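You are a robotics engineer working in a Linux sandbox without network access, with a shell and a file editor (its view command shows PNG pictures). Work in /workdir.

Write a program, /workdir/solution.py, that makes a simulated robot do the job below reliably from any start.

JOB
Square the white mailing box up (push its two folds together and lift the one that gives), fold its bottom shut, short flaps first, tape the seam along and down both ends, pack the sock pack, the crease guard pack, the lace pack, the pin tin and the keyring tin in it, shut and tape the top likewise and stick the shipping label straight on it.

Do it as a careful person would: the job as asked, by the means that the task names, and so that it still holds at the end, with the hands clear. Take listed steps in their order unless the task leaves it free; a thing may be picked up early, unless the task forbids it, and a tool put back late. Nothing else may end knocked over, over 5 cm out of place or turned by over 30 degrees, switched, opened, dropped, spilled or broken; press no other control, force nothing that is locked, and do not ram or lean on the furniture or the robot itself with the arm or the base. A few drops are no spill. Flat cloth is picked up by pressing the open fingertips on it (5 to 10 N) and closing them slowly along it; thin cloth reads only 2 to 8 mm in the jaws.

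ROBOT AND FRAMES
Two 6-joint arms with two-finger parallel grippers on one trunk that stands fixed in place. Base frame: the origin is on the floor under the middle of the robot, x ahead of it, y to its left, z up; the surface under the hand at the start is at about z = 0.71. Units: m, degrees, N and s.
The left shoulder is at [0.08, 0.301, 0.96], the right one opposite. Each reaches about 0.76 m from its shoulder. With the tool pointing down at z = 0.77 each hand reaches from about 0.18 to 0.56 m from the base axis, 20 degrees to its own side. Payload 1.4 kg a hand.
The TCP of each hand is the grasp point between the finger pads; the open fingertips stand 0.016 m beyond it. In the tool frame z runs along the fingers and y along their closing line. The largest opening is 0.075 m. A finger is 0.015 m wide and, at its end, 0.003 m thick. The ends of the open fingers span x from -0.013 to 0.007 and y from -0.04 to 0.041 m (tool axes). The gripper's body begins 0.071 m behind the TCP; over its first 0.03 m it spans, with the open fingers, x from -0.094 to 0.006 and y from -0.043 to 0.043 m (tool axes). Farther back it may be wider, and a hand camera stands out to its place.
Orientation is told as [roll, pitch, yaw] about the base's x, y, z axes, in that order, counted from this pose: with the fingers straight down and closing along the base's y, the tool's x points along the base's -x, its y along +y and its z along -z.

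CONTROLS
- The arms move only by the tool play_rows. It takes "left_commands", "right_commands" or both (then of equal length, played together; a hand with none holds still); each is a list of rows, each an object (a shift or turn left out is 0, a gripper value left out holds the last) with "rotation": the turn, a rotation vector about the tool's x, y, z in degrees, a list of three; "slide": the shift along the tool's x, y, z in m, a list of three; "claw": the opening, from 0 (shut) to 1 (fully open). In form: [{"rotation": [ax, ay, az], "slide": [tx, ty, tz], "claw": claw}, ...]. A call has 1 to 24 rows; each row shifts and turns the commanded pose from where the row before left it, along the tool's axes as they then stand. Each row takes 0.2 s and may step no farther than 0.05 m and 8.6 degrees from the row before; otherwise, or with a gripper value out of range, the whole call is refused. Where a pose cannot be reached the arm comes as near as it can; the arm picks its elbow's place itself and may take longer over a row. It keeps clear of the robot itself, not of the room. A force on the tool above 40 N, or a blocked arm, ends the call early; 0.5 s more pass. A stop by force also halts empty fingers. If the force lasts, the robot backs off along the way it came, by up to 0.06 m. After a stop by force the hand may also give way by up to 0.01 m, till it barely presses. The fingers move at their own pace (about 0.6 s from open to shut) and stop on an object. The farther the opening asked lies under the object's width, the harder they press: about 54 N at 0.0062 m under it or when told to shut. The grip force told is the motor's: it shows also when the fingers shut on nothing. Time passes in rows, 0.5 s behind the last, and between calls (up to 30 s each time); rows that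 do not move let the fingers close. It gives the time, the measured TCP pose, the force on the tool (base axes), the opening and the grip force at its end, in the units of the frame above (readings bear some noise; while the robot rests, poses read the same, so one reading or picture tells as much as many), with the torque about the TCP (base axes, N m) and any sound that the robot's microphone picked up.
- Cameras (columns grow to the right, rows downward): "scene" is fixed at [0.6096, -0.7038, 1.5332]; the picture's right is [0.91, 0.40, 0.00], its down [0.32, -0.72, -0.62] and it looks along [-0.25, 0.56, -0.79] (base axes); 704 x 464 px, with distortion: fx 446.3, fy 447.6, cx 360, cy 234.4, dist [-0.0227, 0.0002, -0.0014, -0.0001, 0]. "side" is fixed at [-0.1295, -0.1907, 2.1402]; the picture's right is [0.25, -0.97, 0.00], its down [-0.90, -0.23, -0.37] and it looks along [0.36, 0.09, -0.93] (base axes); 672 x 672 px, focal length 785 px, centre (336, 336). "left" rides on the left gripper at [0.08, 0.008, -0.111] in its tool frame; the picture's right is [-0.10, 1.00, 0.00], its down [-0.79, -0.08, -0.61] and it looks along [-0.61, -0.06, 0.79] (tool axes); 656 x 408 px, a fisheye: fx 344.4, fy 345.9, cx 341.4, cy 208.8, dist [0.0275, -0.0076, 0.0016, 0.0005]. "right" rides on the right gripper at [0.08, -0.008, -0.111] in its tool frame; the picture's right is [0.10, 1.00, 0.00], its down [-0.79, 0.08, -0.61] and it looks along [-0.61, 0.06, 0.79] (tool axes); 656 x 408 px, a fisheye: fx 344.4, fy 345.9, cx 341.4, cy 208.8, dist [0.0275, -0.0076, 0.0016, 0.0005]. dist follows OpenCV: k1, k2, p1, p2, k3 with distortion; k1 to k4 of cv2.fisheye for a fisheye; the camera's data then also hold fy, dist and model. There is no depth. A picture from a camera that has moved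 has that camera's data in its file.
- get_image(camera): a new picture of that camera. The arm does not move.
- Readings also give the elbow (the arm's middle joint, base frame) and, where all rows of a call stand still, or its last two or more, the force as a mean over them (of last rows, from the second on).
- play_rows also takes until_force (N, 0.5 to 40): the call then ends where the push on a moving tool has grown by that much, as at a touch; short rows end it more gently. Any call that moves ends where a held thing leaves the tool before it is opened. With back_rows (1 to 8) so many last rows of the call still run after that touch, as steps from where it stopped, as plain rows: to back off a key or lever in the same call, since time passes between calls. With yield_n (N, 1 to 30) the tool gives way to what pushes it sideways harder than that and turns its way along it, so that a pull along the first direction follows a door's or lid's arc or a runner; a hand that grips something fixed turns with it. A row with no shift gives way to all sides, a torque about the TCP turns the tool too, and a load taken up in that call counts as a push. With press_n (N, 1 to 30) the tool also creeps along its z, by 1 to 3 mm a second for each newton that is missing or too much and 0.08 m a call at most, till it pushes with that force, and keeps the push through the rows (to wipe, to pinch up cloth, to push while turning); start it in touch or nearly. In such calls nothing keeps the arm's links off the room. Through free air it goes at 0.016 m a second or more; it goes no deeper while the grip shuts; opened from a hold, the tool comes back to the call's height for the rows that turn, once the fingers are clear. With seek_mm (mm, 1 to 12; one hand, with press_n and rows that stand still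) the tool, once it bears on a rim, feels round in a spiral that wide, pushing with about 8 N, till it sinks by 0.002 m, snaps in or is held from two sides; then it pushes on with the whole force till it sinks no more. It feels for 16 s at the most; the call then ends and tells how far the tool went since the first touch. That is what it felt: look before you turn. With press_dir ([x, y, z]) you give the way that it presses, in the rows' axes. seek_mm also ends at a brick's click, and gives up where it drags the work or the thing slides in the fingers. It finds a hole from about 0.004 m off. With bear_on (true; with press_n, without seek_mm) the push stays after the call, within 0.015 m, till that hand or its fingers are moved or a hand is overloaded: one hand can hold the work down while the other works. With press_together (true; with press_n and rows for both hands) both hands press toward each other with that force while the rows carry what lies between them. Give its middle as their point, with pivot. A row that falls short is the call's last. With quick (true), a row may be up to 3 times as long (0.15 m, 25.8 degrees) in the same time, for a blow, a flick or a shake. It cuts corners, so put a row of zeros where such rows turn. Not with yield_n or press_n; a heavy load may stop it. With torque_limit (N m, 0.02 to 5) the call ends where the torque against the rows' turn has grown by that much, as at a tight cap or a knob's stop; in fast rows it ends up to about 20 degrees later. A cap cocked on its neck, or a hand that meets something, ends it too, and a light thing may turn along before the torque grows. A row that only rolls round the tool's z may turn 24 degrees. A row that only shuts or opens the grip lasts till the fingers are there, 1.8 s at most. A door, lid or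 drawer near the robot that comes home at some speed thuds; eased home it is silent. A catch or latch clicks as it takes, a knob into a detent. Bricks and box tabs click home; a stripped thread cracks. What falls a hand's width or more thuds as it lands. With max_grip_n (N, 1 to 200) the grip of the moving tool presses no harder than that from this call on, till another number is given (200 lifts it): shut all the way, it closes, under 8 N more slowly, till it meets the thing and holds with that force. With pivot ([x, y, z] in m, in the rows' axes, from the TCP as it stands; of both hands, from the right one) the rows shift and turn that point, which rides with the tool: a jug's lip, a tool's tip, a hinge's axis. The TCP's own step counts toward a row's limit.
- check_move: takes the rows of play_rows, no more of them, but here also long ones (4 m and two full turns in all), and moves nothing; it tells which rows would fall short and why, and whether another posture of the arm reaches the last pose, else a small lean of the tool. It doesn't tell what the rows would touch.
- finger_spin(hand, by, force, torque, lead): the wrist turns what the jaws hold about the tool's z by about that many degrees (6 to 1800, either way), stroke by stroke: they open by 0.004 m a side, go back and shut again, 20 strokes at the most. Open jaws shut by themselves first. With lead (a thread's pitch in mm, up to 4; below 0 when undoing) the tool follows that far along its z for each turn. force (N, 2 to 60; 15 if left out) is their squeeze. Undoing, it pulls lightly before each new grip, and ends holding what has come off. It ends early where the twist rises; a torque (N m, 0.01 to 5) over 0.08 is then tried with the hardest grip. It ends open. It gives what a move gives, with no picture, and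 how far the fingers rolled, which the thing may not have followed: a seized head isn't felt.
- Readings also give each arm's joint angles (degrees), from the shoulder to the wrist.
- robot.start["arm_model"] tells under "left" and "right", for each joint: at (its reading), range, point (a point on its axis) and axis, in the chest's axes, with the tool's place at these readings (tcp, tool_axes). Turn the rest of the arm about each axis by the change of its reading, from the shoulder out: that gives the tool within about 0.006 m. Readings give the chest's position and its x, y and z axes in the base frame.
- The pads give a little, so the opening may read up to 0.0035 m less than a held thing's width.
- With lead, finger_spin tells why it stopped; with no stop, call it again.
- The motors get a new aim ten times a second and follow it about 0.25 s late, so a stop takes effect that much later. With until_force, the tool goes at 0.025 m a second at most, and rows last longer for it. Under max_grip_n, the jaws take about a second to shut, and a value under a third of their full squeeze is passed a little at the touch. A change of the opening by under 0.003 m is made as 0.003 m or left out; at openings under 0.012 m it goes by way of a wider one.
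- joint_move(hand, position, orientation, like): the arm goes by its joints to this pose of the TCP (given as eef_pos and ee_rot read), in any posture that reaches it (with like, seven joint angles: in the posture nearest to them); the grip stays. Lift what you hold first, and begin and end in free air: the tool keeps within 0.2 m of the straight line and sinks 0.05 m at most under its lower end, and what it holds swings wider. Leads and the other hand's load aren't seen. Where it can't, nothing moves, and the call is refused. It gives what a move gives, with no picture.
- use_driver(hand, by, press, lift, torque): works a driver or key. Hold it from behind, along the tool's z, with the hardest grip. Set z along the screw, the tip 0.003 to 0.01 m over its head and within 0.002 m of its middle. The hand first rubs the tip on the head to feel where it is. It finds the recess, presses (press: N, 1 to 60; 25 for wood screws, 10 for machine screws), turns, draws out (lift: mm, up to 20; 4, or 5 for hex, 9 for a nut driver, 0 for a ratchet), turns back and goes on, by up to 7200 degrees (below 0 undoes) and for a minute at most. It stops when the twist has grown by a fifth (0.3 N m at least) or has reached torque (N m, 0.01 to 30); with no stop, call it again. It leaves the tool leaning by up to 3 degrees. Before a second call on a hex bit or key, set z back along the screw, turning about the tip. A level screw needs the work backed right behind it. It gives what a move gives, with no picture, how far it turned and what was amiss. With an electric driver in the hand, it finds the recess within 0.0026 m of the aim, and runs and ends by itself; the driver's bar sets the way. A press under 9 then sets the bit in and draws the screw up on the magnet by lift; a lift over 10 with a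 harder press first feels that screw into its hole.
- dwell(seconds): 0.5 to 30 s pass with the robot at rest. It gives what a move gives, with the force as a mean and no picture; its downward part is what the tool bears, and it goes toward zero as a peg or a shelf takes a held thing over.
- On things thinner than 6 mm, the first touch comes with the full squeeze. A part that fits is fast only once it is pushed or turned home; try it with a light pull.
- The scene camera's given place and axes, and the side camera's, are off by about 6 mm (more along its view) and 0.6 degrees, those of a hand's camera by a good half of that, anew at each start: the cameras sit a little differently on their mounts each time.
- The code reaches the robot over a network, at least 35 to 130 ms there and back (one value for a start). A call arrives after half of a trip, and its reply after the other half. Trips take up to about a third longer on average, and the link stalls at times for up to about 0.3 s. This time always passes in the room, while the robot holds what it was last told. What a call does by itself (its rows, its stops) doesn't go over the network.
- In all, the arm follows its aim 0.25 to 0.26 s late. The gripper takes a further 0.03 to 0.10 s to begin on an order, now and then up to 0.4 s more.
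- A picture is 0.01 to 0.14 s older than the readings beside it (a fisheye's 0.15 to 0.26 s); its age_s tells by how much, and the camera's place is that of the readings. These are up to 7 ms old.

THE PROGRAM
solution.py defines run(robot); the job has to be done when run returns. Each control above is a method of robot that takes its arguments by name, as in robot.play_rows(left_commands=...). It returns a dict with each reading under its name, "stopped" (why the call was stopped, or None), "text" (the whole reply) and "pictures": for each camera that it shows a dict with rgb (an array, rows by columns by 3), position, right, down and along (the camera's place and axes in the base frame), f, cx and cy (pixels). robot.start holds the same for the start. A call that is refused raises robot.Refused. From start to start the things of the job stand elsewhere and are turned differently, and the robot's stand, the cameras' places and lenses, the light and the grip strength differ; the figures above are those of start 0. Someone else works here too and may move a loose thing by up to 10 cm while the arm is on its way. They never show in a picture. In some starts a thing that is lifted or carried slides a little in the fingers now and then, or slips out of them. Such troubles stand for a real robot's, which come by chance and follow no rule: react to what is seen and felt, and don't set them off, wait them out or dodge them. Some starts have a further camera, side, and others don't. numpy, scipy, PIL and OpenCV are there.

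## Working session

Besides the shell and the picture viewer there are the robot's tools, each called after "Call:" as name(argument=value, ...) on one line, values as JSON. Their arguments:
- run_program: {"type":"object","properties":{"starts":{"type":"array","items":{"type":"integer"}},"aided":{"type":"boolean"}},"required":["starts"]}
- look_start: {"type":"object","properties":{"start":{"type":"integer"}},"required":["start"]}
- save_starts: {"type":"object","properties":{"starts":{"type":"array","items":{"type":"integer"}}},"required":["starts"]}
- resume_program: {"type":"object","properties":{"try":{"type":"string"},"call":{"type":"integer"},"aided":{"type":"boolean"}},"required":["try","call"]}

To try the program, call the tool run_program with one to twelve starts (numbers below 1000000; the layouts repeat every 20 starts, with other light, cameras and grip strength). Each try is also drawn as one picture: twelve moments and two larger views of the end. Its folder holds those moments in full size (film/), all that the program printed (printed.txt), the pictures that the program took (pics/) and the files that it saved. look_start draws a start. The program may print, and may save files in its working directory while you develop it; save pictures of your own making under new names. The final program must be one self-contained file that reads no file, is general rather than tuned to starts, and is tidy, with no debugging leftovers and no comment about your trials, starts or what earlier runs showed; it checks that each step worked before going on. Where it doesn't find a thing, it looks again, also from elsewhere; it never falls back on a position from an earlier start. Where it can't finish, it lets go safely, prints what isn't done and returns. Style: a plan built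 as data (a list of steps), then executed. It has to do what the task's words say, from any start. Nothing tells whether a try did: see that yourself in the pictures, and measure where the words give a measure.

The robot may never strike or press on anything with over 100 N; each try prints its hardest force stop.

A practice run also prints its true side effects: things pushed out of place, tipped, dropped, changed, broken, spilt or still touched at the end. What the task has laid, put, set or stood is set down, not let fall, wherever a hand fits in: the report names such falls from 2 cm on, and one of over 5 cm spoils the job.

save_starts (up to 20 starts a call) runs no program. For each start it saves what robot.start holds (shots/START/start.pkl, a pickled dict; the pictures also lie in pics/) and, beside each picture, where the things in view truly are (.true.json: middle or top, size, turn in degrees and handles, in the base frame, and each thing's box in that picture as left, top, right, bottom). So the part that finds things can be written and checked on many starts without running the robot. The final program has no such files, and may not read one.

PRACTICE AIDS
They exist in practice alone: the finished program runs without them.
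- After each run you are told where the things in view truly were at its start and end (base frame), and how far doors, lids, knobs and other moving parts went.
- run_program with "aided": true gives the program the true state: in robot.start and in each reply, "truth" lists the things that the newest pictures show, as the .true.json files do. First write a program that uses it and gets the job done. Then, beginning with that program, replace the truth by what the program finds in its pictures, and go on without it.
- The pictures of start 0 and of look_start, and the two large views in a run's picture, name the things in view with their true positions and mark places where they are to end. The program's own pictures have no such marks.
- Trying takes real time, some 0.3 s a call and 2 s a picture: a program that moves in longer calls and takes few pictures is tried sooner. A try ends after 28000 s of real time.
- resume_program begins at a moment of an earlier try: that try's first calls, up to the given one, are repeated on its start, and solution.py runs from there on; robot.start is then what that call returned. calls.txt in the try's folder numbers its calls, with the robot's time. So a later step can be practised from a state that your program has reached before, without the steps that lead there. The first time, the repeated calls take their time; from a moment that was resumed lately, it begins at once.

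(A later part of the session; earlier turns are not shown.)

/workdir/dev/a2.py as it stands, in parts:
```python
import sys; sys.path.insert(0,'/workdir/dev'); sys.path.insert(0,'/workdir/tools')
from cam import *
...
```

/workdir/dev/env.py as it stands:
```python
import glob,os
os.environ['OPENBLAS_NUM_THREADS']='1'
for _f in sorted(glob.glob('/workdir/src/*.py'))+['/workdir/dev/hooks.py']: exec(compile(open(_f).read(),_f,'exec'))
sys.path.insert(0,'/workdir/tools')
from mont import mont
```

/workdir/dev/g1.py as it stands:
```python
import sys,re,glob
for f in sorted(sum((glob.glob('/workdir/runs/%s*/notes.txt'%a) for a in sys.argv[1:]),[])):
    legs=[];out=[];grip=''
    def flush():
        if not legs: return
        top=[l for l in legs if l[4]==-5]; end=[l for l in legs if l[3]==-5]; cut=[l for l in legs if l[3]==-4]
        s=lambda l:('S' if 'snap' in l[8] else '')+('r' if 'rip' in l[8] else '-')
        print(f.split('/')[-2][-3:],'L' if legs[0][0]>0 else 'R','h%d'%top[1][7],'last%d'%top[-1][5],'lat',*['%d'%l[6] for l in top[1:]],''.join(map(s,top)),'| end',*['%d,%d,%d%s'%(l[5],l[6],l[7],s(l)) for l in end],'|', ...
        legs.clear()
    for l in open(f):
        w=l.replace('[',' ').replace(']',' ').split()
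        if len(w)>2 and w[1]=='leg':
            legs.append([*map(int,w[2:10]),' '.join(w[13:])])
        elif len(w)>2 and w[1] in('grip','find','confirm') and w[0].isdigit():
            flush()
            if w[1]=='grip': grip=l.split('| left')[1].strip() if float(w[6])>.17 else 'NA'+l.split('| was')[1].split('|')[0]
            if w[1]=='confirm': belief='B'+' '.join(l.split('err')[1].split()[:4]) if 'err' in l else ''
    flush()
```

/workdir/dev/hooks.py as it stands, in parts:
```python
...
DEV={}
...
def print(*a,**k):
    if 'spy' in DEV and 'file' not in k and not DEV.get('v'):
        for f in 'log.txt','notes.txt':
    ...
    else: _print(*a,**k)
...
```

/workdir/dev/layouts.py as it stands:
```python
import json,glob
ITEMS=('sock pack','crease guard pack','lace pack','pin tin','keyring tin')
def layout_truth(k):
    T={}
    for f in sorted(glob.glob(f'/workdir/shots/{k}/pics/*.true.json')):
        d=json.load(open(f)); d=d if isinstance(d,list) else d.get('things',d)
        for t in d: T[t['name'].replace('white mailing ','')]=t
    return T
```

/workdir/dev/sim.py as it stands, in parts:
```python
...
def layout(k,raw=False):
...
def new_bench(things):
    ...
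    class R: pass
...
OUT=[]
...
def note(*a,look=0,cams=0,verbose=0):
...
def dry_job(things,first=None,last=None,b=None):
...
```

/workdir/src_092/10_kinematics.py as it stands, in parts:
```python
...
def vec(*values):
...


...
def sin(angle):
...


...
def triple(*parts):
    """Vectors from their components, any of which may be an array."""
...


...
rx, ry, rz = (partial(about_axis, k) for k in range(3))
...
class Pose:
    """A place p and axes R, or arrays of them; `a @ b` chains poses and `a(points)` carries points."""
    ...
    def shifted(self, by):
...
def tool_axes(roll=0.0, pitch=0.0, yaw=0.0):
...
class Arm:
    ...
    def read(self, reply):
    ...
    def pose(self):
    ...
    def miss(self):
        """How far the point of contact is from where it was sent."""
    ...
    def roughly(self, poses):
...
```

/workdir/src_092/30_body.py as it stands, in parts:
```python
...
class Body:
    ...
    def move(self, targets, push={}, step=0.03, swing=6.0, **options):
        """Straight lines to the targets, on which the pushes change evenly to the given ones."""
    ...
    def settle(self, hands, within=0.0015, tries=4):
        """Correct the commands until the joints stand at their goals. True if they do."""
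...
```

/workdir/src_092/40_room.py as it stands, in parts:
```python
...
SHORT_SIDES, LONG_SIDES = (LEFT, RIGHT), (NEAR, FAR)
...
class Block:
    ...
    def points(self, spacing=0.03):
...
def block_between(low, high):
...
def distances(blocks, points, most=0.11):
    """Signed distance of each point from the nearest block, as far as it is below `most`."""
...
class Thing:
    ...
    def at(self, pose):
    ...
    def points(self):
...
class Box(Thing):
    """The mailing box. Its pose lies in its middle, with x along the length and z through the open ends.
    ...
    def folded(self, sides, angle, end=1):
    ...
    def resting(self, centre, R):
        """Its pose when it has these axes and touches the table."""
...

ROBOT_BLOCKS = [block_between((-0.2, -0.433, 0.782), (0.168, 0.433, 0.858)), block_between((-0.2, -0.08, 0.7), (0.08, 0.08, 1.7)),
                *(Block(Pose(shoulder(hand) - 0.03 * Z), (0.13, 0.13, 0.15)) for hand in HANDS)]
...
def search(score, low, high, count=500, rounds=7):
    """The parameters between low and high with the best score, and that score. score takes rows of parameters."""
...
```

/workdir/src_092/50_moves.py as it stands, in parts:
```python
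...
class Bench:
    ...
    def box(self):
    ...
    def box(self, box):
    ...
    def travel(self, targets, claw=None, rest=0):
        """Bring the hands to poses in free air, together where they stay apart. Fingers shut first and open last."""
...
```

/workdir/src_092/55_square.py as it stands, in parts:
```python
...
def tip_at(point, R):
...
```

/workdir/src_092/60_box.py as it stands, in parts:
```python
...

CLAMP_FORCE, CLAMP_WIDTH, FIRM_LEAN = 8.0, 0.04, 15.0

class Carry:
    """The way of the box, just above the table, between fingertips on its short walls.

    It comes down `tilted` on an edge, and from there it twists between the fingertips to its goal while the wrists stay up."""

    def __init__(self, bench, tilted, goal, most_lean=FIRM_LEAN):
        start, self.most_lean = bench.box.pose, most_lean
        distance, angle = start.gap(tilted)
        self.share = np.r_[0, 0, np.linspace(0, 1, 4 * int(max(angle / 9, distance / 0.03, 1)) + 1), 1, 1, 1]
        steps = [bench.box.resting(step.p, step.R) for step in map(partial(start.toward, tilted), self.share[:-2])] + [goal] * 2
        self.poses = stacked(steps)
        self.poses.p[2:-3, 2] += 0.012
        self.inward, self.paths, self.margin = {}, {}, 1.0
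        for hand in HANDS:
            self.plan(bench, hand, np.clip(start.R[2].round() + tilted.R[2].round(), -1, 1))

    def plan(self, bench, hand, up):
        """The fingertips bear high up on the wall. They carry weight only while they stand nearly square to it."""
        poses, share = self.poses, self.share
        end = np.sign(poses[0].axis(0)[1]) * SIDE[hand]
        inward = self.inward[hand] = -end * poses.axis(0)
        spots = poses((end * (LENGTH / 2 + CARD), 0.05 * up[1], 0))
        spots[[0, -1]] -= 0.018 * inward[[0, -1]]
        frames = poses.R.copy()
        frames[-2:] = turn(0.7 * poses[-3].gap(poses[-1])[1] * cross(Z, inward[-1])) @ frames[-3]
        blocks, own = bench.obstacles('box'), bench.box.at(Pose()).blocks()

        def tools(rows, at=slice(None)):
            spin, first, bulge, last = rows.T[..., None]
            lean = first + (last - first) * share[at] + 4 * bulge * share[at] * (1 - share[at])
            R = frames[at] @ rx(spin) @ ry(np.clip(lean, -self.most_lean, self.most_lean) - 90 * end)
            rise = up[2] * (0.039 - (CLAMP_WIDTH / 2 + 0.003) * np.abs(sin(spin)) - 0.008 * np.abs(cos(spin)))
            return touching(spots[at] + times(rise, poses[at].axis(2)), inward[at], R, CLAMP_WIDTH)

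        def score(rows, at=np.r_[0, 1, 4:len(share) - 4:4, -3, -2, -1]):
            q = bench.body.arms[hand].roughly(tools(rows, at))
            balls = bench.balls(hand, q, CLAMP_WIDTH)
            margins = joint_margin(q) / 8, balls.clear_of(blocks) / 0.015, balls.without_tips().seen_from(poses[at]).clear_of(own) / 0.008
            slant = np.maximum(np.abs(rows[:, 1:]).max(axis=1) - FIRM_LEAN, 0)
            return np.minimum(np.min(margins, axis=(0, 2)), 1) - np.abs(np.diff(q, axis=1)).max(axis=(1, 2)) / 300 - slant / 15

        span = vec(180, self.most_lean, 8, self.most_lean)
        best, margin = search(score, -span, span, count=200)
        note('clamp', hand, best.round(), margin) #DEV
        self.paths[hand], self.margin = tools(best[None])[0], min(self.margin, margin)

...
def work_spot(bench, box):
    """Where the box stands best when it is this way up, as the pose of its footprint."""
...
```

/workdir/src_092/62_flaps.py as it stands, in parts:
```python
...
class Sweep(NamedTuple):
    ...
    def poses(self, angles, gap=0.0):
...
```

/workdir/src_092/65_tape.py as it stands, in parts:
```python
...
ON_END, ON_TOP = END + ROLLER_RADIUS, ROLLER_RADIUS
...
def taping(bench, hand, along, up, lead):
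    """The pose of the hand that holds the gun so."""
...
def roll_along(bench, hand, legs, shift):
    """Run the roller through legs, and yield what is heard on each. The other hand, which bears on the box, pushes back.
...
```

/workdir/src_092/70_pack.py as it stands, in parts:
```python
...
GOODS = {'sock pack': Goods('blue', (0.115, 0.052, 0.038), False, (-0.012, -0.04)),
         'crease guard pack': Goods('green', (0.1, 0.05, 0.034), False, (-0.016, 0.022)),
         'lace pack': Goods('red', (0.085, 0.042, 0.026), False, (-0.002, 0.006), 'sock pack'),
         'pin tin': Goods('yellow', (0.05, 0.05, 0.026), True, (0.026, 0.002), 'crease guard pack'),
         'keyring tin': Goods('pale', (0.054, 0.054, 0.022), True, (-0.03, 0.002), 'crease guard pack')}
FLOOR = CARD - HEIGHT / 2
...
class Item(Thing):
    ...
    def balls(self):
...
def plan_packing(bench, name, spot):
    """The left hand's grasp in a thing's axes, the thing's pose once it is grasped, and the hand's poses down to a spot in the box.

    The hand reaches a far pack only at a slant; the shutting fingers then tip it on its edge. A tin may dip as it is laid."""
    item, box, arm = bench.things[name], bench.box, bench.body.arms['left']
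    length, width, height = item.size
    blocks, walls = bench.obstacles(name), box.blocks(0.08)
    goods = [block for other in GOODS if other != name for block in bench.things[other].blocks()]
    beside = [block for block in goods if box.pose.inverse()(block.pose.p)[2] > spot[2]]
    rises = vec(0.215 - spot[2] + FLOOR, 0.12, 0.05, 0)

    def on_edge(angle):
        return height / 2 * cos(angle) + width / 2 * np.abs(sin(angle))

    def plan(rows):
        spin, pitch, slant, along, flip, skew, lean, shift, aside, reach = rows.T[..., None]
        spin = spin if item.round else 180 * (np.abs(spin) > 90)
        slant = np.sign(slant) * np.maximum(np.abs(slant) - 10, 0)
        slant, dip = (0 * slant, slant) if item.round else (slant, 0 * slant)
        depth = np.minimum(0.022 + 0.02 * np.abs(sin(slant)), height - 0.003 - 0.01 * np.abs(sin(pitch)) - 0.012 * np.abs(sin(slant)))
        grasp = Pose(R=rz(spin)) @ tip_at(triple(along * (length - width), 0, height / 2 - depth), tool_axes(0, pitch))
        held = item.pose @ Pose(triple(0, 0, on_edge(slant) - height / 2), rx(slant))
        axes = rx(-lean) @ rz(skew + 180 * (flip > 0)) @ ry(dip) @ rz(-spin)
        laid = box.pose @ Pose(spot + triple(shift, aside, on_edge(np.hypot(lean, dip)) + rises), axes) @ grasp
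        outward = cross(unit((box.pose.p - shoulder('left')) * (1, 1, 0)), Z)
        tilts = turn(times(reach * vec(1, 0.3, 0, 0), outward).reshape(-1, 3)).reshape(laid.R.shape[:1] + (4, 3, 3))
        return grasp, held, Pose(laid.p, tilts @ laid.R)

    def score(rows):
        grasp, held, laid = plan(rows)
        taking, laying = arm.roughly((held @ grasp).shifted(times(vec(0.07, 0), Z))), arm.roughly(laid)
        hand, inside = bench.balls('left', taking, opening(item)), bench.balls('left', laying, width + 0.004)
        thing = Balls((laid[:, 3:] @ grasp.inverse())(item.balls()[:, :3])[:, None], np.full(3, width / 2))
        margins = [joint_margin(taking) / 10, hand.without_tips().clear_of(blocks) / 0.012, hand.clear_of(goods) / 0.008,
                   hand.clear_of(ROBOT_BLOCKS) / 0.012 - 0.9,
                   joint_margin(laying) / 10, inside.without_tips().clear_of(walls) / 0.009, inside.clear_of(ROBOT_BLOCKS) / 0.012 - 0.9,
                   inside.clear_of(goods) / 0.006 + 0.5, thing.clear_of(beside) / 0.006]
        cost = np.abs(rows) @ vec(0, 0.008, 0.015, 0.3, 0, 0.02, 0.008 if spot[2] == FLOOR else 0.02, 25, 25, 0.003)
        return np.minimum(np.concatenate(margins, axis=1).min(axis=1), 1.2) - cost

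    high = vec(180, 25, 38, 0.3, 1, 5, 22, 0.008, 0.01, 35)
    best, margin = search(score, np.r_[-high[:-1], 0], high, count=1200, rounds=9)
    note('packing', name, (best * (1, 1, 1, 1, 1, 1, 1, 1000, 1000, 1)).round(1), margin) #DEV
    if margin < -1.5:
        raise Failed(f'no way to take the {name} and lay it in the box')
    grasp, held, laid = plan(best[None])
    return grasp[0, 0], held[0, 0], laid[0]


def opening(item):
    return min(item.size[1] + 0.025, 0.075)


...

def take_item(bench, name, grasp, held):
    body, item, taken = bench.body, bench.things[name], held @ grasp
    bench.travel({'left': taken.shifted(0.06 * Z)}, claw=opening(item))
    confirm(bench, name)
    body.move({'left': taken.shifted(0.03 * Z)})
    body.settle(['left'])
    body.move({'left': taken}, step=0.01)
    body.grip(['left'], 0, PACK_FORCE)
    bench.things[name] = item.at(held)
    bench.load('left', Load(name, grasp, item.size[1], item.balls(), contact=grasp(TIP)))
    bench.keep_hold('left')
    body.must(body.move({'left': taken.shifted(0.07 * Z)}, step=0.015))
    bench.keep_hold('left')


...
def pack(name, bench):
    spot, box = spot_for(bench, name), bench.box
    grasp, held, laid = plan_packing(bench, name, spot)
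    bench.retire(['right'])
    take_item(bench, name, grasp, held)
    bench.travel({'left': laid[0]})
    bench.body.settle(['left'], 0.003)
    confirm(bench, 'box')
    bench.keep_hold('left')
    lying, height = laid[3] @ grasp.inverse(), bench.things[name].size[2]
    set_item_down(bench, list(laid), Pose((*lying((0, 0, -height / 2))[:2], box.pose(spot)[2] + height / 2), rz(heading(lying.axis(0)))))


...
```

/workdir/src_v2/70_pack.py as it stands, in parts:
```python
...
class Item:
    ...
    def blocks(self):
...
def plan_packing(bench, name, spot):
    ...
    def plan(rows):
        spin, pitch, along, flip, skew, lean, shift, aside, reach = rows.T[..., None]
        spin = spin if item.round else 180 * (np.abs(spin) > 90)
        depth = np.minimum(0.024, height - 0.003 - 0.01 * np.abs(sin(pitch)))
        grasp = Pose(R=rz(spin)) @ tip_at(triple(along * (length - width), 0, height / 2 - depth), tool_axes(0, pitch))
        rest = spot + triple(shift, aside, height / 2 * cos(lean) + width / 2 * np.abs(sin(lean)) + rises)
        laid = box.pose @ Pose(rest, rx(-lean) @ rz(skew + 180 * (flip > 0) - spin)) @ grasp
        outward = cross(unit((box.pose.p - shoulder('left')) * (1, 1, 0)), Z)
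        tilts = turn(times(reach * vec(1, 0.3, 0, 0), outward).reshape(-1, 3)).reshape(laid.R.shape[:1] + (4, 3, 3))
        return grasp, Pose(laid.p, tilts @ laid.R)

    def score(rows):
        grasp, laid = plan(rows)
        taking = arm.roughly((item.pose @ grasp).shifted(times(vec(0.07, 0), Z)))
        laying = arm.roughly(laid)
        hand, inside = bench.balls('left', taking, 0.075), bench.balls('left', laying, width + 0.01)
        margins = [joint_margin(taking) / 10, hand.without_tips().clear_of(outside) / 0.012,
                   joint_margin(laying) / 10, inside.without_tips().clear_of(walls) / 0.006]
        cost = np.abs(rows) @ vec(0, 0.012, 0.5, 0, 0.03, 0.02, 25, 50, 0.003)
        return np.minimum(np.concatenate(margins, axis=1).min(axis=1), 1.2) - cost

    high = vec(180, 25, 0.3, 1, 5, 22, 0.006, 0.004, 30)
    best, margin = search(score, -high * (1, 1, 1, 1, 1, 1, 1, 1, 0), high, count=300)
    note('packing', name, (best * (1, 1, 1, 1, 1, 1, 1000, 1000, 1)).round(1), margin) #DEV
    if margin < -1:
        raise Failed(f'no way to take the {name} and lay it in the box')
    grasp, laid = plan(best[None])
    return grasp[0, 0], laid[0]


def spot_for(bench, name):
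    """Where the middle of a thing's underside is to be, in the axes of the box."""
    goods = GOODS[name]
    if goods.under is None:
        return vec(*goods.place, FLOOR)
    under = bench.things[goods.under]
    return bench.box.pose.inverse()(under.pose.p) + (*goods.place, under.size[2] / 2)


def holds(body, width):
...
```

```bash
cd /workdir; export MALLOC_TRIM_THRESHOLD_=500000000 MALLOC_MMAP_THRESHOLD_=500000000; python3 - <<'E'
import sys; sys.path.insert(0,'/workdir/tools'); from sub import sub
sub('60','''        self.poses.p[2:-3, 2] += 0.012
''','''        rear = np.array([bench.box.at(step).points()[:, 0].min() for step in steps[2:-3]])
        self.poses.p[2:-3] += triple(np.maximum(PLATFORM_FRONT + 0.012 - rear, 0), 0, 0.012)
''')
sub('60','''    """The way of the box, just above the table, between fingertips on its short walls.
''','''    """The way of the box, just above the table and ahead of the robot's platform, between fingertips on its short walls.
''')
sub('60','0.05 * up[1]','HIGH_UP * up[1]')
sub('60','CLAMP_FORCE, CLAMP_WIDTH, FIRM_LEAN = 8.0, 0.04, 15.0','CLAMP_FORCE, CLAMP_WIDTH, FIRM_LEAN, HIGH_UP = 8.0, 0.04, 15.0, 0.05')
sub('40','''ROBOT_BLOCKS = [block_between((-0.2, -0.433, 0.782), (0.168, 0.433, 0.858)),''','''PLATFORM_FRONT = 0.168
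ROBOT_BLOCKS = [block_between((-0.2, -0.433, 0.782), (PLATFORM_FRONT, 0.433, 0.858)),''')
# packing
sub('70','''    The hand reaches a far pack only at a slant; the shutting fingers then tip it on its edge. A tin may dip as it is laid."""''',
'''    A slanting hand holds a pack only by its edges, so it slants no more than it must to reach it. A tin may dip as it is laid."""''')
sub('70','''"""The left hand's grasp in a thing's axes, the thing's pose once it is grasped, and the hand's poses down to a spot in the box.''','''"""The left hand's grasp in a thing's axes, and the hand's poses down to a spot in the box.''')
sub('70','''        depth = np.minimum(0.022 + 0.02 * np.abs(sin(slant)), height - 0.003 - 0.01 * np.abs(sin(pitch)) - 0.012 * np.abs(sin(slant)))
        grasp = Pose(R=rz(spin)) @ tip_at(triple(along * (length - width), 0, height / 2 - depth), tool_axes(0, pitch))
        held = item.pose @ Pose(triple(0, 0, on_edge(slant) - height / 2), rx(slant))
''','''        depth = np.minimum(0.022 + 0.02 * np.abs(sin(slant)), height - 0.003 - 0.01 * np.abs(sin(pitch)) - 0.033 * np.abs(sin(slant)))
        grasp = Pose(R=rz(spin)) @ tip_at(triple(along * (length - width), 0, height / 2 - depth), rx(slant) @ tool_axes(0, pitch))
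''')
sub('70','return grasp, held, Pose(laid.p, tilts @ laid.R)','return grasp, Pose(laid.p, tilts @ laid.R)')
sub('70','''        grasp, held, laid = plan(rows)
        taking, laying = arm.roughly((held @ grasp).shifted''','''        grasp, laid = plan(rows)
        taking, laying = arm.roughly((item.pose @ grasp).shifted''')
sub('70',"bench.balls('left', taking, opening(item))","bench.balls('left', taking, gape)")
sub('70',"    rises = vec(0.215 - spot[2] + FLOOR, 0.12, 0.05, 0)","    rises, gape = vec(0.215 - spot[2] + FLOOR, 0.12, 0.05, 0), opening(bench, name)")
sub('70','''    grasp, held, laid = plan(best[None])
    return grasp[0, 0], held[0, 0], laid[0]


def opening(item):
    return min(item.size[1] + 0.025, 0.075)
''','''    grasp, laid = plan(best[None])
    return grasp[0, 0], laid[0]


def other_goods(bench, name):
    return [block for other in GOODS if other != name for block in bench.things[other].blocks()]


def opening(bench, name):
    """How far the fingers open for a thing: less, if they have to find the gap between it and its neighbour."""
    item = bench.things[name]
    return min(item.size[1] + np.clip(distances(other_goods(bench, name), item.points()).min() - 0.003, 0.012, 0.025), 0.075)
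''')
sub('70',"    goods = [block for other in GOODS if other != name for block in bench.things[other].blocks()]\n    beside","    goods = other_goods(bench, name)\n    beside")
sub('70','''def take_item(bench, name, grasp, held):
    body, item, taken = bench.body, bench.things[name], held @ grasp
    bench.travel({'left': taken.shifted(0.06 * Z)}, claw=opening(item))''','''def take_item(bench, name, grasp):
    body, item = bench.body, bench.things[name]
    taken = item.pose @ grasp
    bench.travel({'left': taken.shifted(0.06 * Z)}, claw=opening(bench, name))''')
sub('70',"    bench.things[name] = item.at(held)\n","")
sub('70',"    grasp, held, laid = plan_packing(bench, name, spot)","    grasp, laid = plan_packing(bench, name, spot)")
sub('70',"take_item(bench, name, grasp, held)","take_item(bench, name, grasp)")
sub('70',"cost = np.abs(rows) @ vec(0, 0.008, 0.015, 0.3,","cost = np.abs(rows) @ vec(0, 0.008, 0.015 if item.round else 0.04, 0.3,")
E
sed -n '/def plan_packing/,/^def other_goods/p' src/70_pack.py; grep -n "def tip_at" -A4 src/*.py; grep -n "def tool_axes" -A4 src/*.py
```

```text
def plan_packing(bench, name, spot):
    """The left hand's grasp in a thing's axes, and the hand's poses down to a spot in the box.

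    A slanting hand holds a pack only by its edges, so it slants no more than it must to reach it. A tin may dip as it is laid."""
    item, box, arm = bench.things[name], bench.box, bench.body.arms['left']
    length, width, height = item.size
    blocks, walls = bench.obstacles(name), box.blocks(0.08)
    goods = other_goods(bench, name)
    beside = [block for block in goods if box.pose.inverse()(block.pose.p)[2] > spot[2]]
    rises, gape = vec(0.215 - spot[2] + FLOOR, 0.12, 0.05, 0), opening(bench, name)

    def on_edge(angle):
        return height / 2 * cos(angle) + width / 2 * np.abs(sin(angle))

    def plan(rows):
        spin, pitch, slant, along, flip, skew, lean, shift, aside, reach = rows.T[..., None]
        spin = spin if item.round else 180 * (np.abs(spin) > 90)
        slant = np.sign(slant) * np.maximum(np.abs(slant) - 10, 0)
        slant, dip = (0 * slant, slant) if item.round else (slant, 0 * slant)
        depth = np.minimum(0.022 + 0.02 * np.abs(sin(slant)), height - 0.003 - 0.01 * np.abs(sin(pitch)) - 0.033 * np.abs(sin(slant)))
        grasp = Pose(R=rz(spin)) @ tip_at(triple(along * (length - width), 0, height / 2 - depth), rx(slant) @ tool_axes(0, pitch))
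        axes = rx(-lean) @ rz(skew + 180 * (flip > 0)) @ ry(dip) @ rz(-spin)
        laid = box.pose @ Pose(spot + triple(shift, aside, on_edge(np.hypot(lean, dip)) + rises), axes) @ grasp
        outward = cross(unit((box.pose.p - shoulder('left')) * (1, 1, 0)), Z)
        tilts = turn(times(reach * vec(1, 0.3, 0, 0), outward).reshape(-1, 3)).reshape(laid.R.shape[:1] + (4, 3, 3))
        return grasp, Pose(laid.p, tilts @ laid.R)

    def score(rows):
        grasp, laid = plan(rows)
        taking, laying = arm.roughly((item.pose @ grasp).shifted(times(vec(0.07, 0), Z))), arm.roughly(laid)
        hand, inside = bench.balls('left', taking, gape), bench.balls('left', laying, width + 0.004)
        thing = Balls((laid[:, 3:] @ grasp.inverse())(item.balls()[:, :3])[:, None], np.full(3, width / 2))
        margins = [joint_margin(taking) / 10, hand.without_tips().clear_of(blocks) / 0.012, hand.clear_of(goods) / 0.008,
                   hand.clear_of(ROBOT_BLOCKS) / 0.012 - 0.9,
                   joint_margin(laying) / 10, inside.without_tips().clear_of(walls) / 0.009, inside.clear_of(ROBOT_BLOCKS) / 0.012 - 0.9,
                   inside.clear_of(goods) / 0.006 + 0.5, thing.clear_of(beside) / 0.006]
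        cost = np.abs(rows) @ vec(0, 0.008, 0.015 if item.round else 0.04, 0.3, 0, 0.02, 0.008 if spot[2] == FLOOR else 0.02, 25, 25, 0.003)
        return np.minimum(np.concatenate(margins, axis=1).min(axis=1), 1.2) - cost

    high = vec(180, 25, 38, 0.3, 1, 5, 22, 0.008, 0.01, 35)
    best, margin = search(score, np.r_[-high[:-1], 0], high, count=1200, rounds=9)
    note('packing', name, (best * (1, 1, 1, 1, 1, 1, 1, 1000, 1000, 1)).round(1), margin) #DEV
    if margin < -1.5:
        raise Failed(f'no way to take the {name} and lay it in the box')
    grasp, laid = plan(best[None])
    return grasp[0, 0], laid[0]


def other_goods(bench, name):
src/55_square.py:8:def tip_at(point, R):
src/55_square.py-9-    return Pose(point - rotated(R, TIP), R)
src/55_square.py-10-
src/55_square.py-11-
src/55_square.py-12-def lying(x, y, angle):
src/10_kinematics.py:139:def tool_axes(roll=0.0, pitch=0.0, yaw=0.0):
src/10_kinematics.py-140-    return rz(yaw) @ ry(pitch) @ rx(roll) @ np.diag([-1.0, 1.0, -1.0])
src/10_kinematics.py-141-
src/10_kinematics.py-142-
src/10_kinematics.py-143-def axes_from(z, x):
```

```bash
cd /workdir; export MALLOC_TRIM_THRESHOLD_=500000000 MALLOC_MMAP_THRESHOLD_=500000000; python3 - <<'E'
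import sys; sys.path.insert(0,'/workdir/tools'); from sub import sub
sub('70',"    best, margin = search(score, np.r_[-high[:-1], 0], high, count=1200, rounds=9)\n","    best, margin = max((search(score, np.r_[-high[:-1], 0], high, count=900, rounds=9) for _ in range(2)), key=lambda found: found[1])\n")
# tape: allow for the arm's lag when pressing
sub('65','''def roll_along(bench, hand, legs, shift):''','''def roll_along(bench, hand, legs, shift, lag):''')
sub('65','''    The legs' `shift`, in the box's axes, is adapted to steer along the seam and to follow the face on which the roller bears.
    Under a downward push the arm drifts toward the robot."""''','''    The legs' `shift`, in the box's axes, is adapted to steer along the seam and to follow the face on which the roller bears.
    The arm stays above its goal by `lag`, which would weaken a downward push, and under such a push it drifts toward the robot."""''')
sub('65',"box.pose.R @ (shift + 0.001 * upward * Y)","box.pose.R @ (shift + 0.001 * upward * Y - lag * Z)")
sub('65','''    body.settle([hand])
    roll, laid = partial(roll_along, bench, hand, shift=np.zeros(3)), False
''','''    body.move({hand: taping(bench, hand, start, ON_TOP + 0.012, 43)}, step=0.004, rest=2)
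    note('lag', body.arms[hand].miss * 1000, verbose=1) #DEV
    roll, laid = partial(roll_along, bench, hand, shift=np.zeros(3), lag=body.arms[hand].miss[2]), False
''')
sub('65',"(along, ON_TOP, 44, 0, -5)","(along, ON_TOP, 44, 0, -6)")
sub('65',"    bench.travel({hand: taping(bench, hand, start, ON_TOP + 0.025, 43)})","    bench.travel({hand: taping(bench, hand, start, ON_TOP + 0.03, 43)}, rest=2)")
E
sed -i 's/l\[4\]==-5/l[4]<-4/' dev/g1.py
cat > dev/t43.py <<'E'
exec(open('/workdir/dev/sim.py').read())
for k in sys.argv[1:]:
    th=layout(int(k.strip('m'))); b=new_bench(th); b.things=dict(th); b.homes={n:t.pose for n,t in th.items()}
    if 'm' in k: b.things['sock pack']=th['sock pack'].at(th['sock pack'].pose.shifted((-.029,.014,0)))
    box=Box(Pose(R=rz(90))).folded(SHORT_SIDES+LONG_SIDES,90.,-1); sp=work_spot(b,box); b.box=box.at(box.resting(sp.p,sp.R)); CUR['lim']=9
    t=time.process_time(); dry_job(None,'sock','keyring',b); import re
    print(k,'%.0fs'%(time.process_time()-t),' | '.join((lambda m:'%s s%.0f p%.0f l%.0f m%.1f'%(m[1],*np.array(m[2].split(),float)[[2,1,6]],float(m[3])))(re.search(r'packing (\w\w).*\[(.*)\] (\S+)',o)) if 'packing' in o else o for o in OUT),flush=True)
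E
(python3 dev/t43.py 8 13 1 4m 11 > /tmp/d1.txt 2>&1 &); python3 dev/t43.py 17 12 7 9 3 2>&1 | cut -c1-420; sleep 8; cut -c1-420 /tmp/d1.txt
```

```text
17 13s so s17 p-5 l12 m0.4 | cr s-0 p-8 l-5 m0.7 | la s-0 p-0 l12 m0.9 | pi s0 p3 l-6 m0.6 | ke s0 p-14 l-11 m0.5
12 14s so s-0 p-6 l19 m1.0 | cr s-0 p-11 l-6 m0.9 | la s0 p-0 l12 m0.4 | pi s0 p-0 l-3 m0.7 | ke s-37 p10 l-4 m-0.3
7 14s so s-0 p-7 l15 m0.3 | cr s-0 p-10 l-5 m0.8 | la s0 p-3 l13 m0.8 | pi s0 p2 l-3 m0.5 | ke s-0 p-20 l-11 m0.6
9 14s so s-0 p-5 l18 m1.0 | cr s0 p-13 l-6 m0.9 | la s-0 p-0 l14 m0.8 | pi s0 p0 l-7 m0.7 | ke s0 p-21 l-10 m0.6
3 14s so s-0 p-4 l19 m1.0 | cr s-0 p-9 l-4 m0.9 | la s0 p-0 l14 m0.8 | pi s0 p0 l-6 m0.8 | ke s0 p-19 l-9 m0.5
8 13s so s0 p-5 l18 m1.0 | cr s-0 p-11 l-6 m0.9 | la s23 p-0 l1 m0.2 | pi s-0 p1 l-5 m0.7 | ke s-0 p-18 l-10 m0.6
13 14s so s-0 p-5 l18 m1.0 | cr s-0 p-11 l-6 m0.9 | la s23 p-3 l1 m0.2 | pi s0 p-0 l-7 m0.7 | ke s0 p-19 l-10 m0.5
1 14s so s0 p-5 l18 m1.0 | cr s-0 p-12 l-6 m0.9 | la s18 p-1 l6 m0.3 | pi s0 p0 l-5 m0.7 | ke s-0 p-20 l-10 m0.6
4m 15s so s0 p-2 l10 m-0.2 | cr s-0 p-10 l-6 m0.8 | la s-0 p-0 l11 m0.8 | pi s-0 p0 l-9 m0.6 | ke s0 p-19 l-11 m0.4
11 15s so s16 p-5 l13 m0.4 | cr s-0 p-9 l-5 m0.8 | la s0 p-0 l13 m0.9 | pi s-0 p1 l-7 m0.7 | ke s-0 p-18 l-10 m0.5
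```

```bash
cd /workdir; ls; wc -l src/*
```

```text
dev
pics
runs
shots
solution.py
src
src_085
src_087
src_088
src_089
src_092
src_v1
src_v2
start0
state
tools
view
   285 src/10_kinematics.py
   206 src/20_cameras.py
   213 src/30_body.py
   310 src/40_room.py
   177 src/50_moves.py
   111 src/51_fit.py
    48 src/52_sight.py
   244 src/53_find.py
     9 src/54_shapes.py
   213 src/55_square.py
   156 src/60_box.py
   158 src/62_flaps.py
   216 src/65_tape.py
   175 src/70_pack.py
    76 src/75_label.py
    96 src/90_plan.py
  2693 total
```

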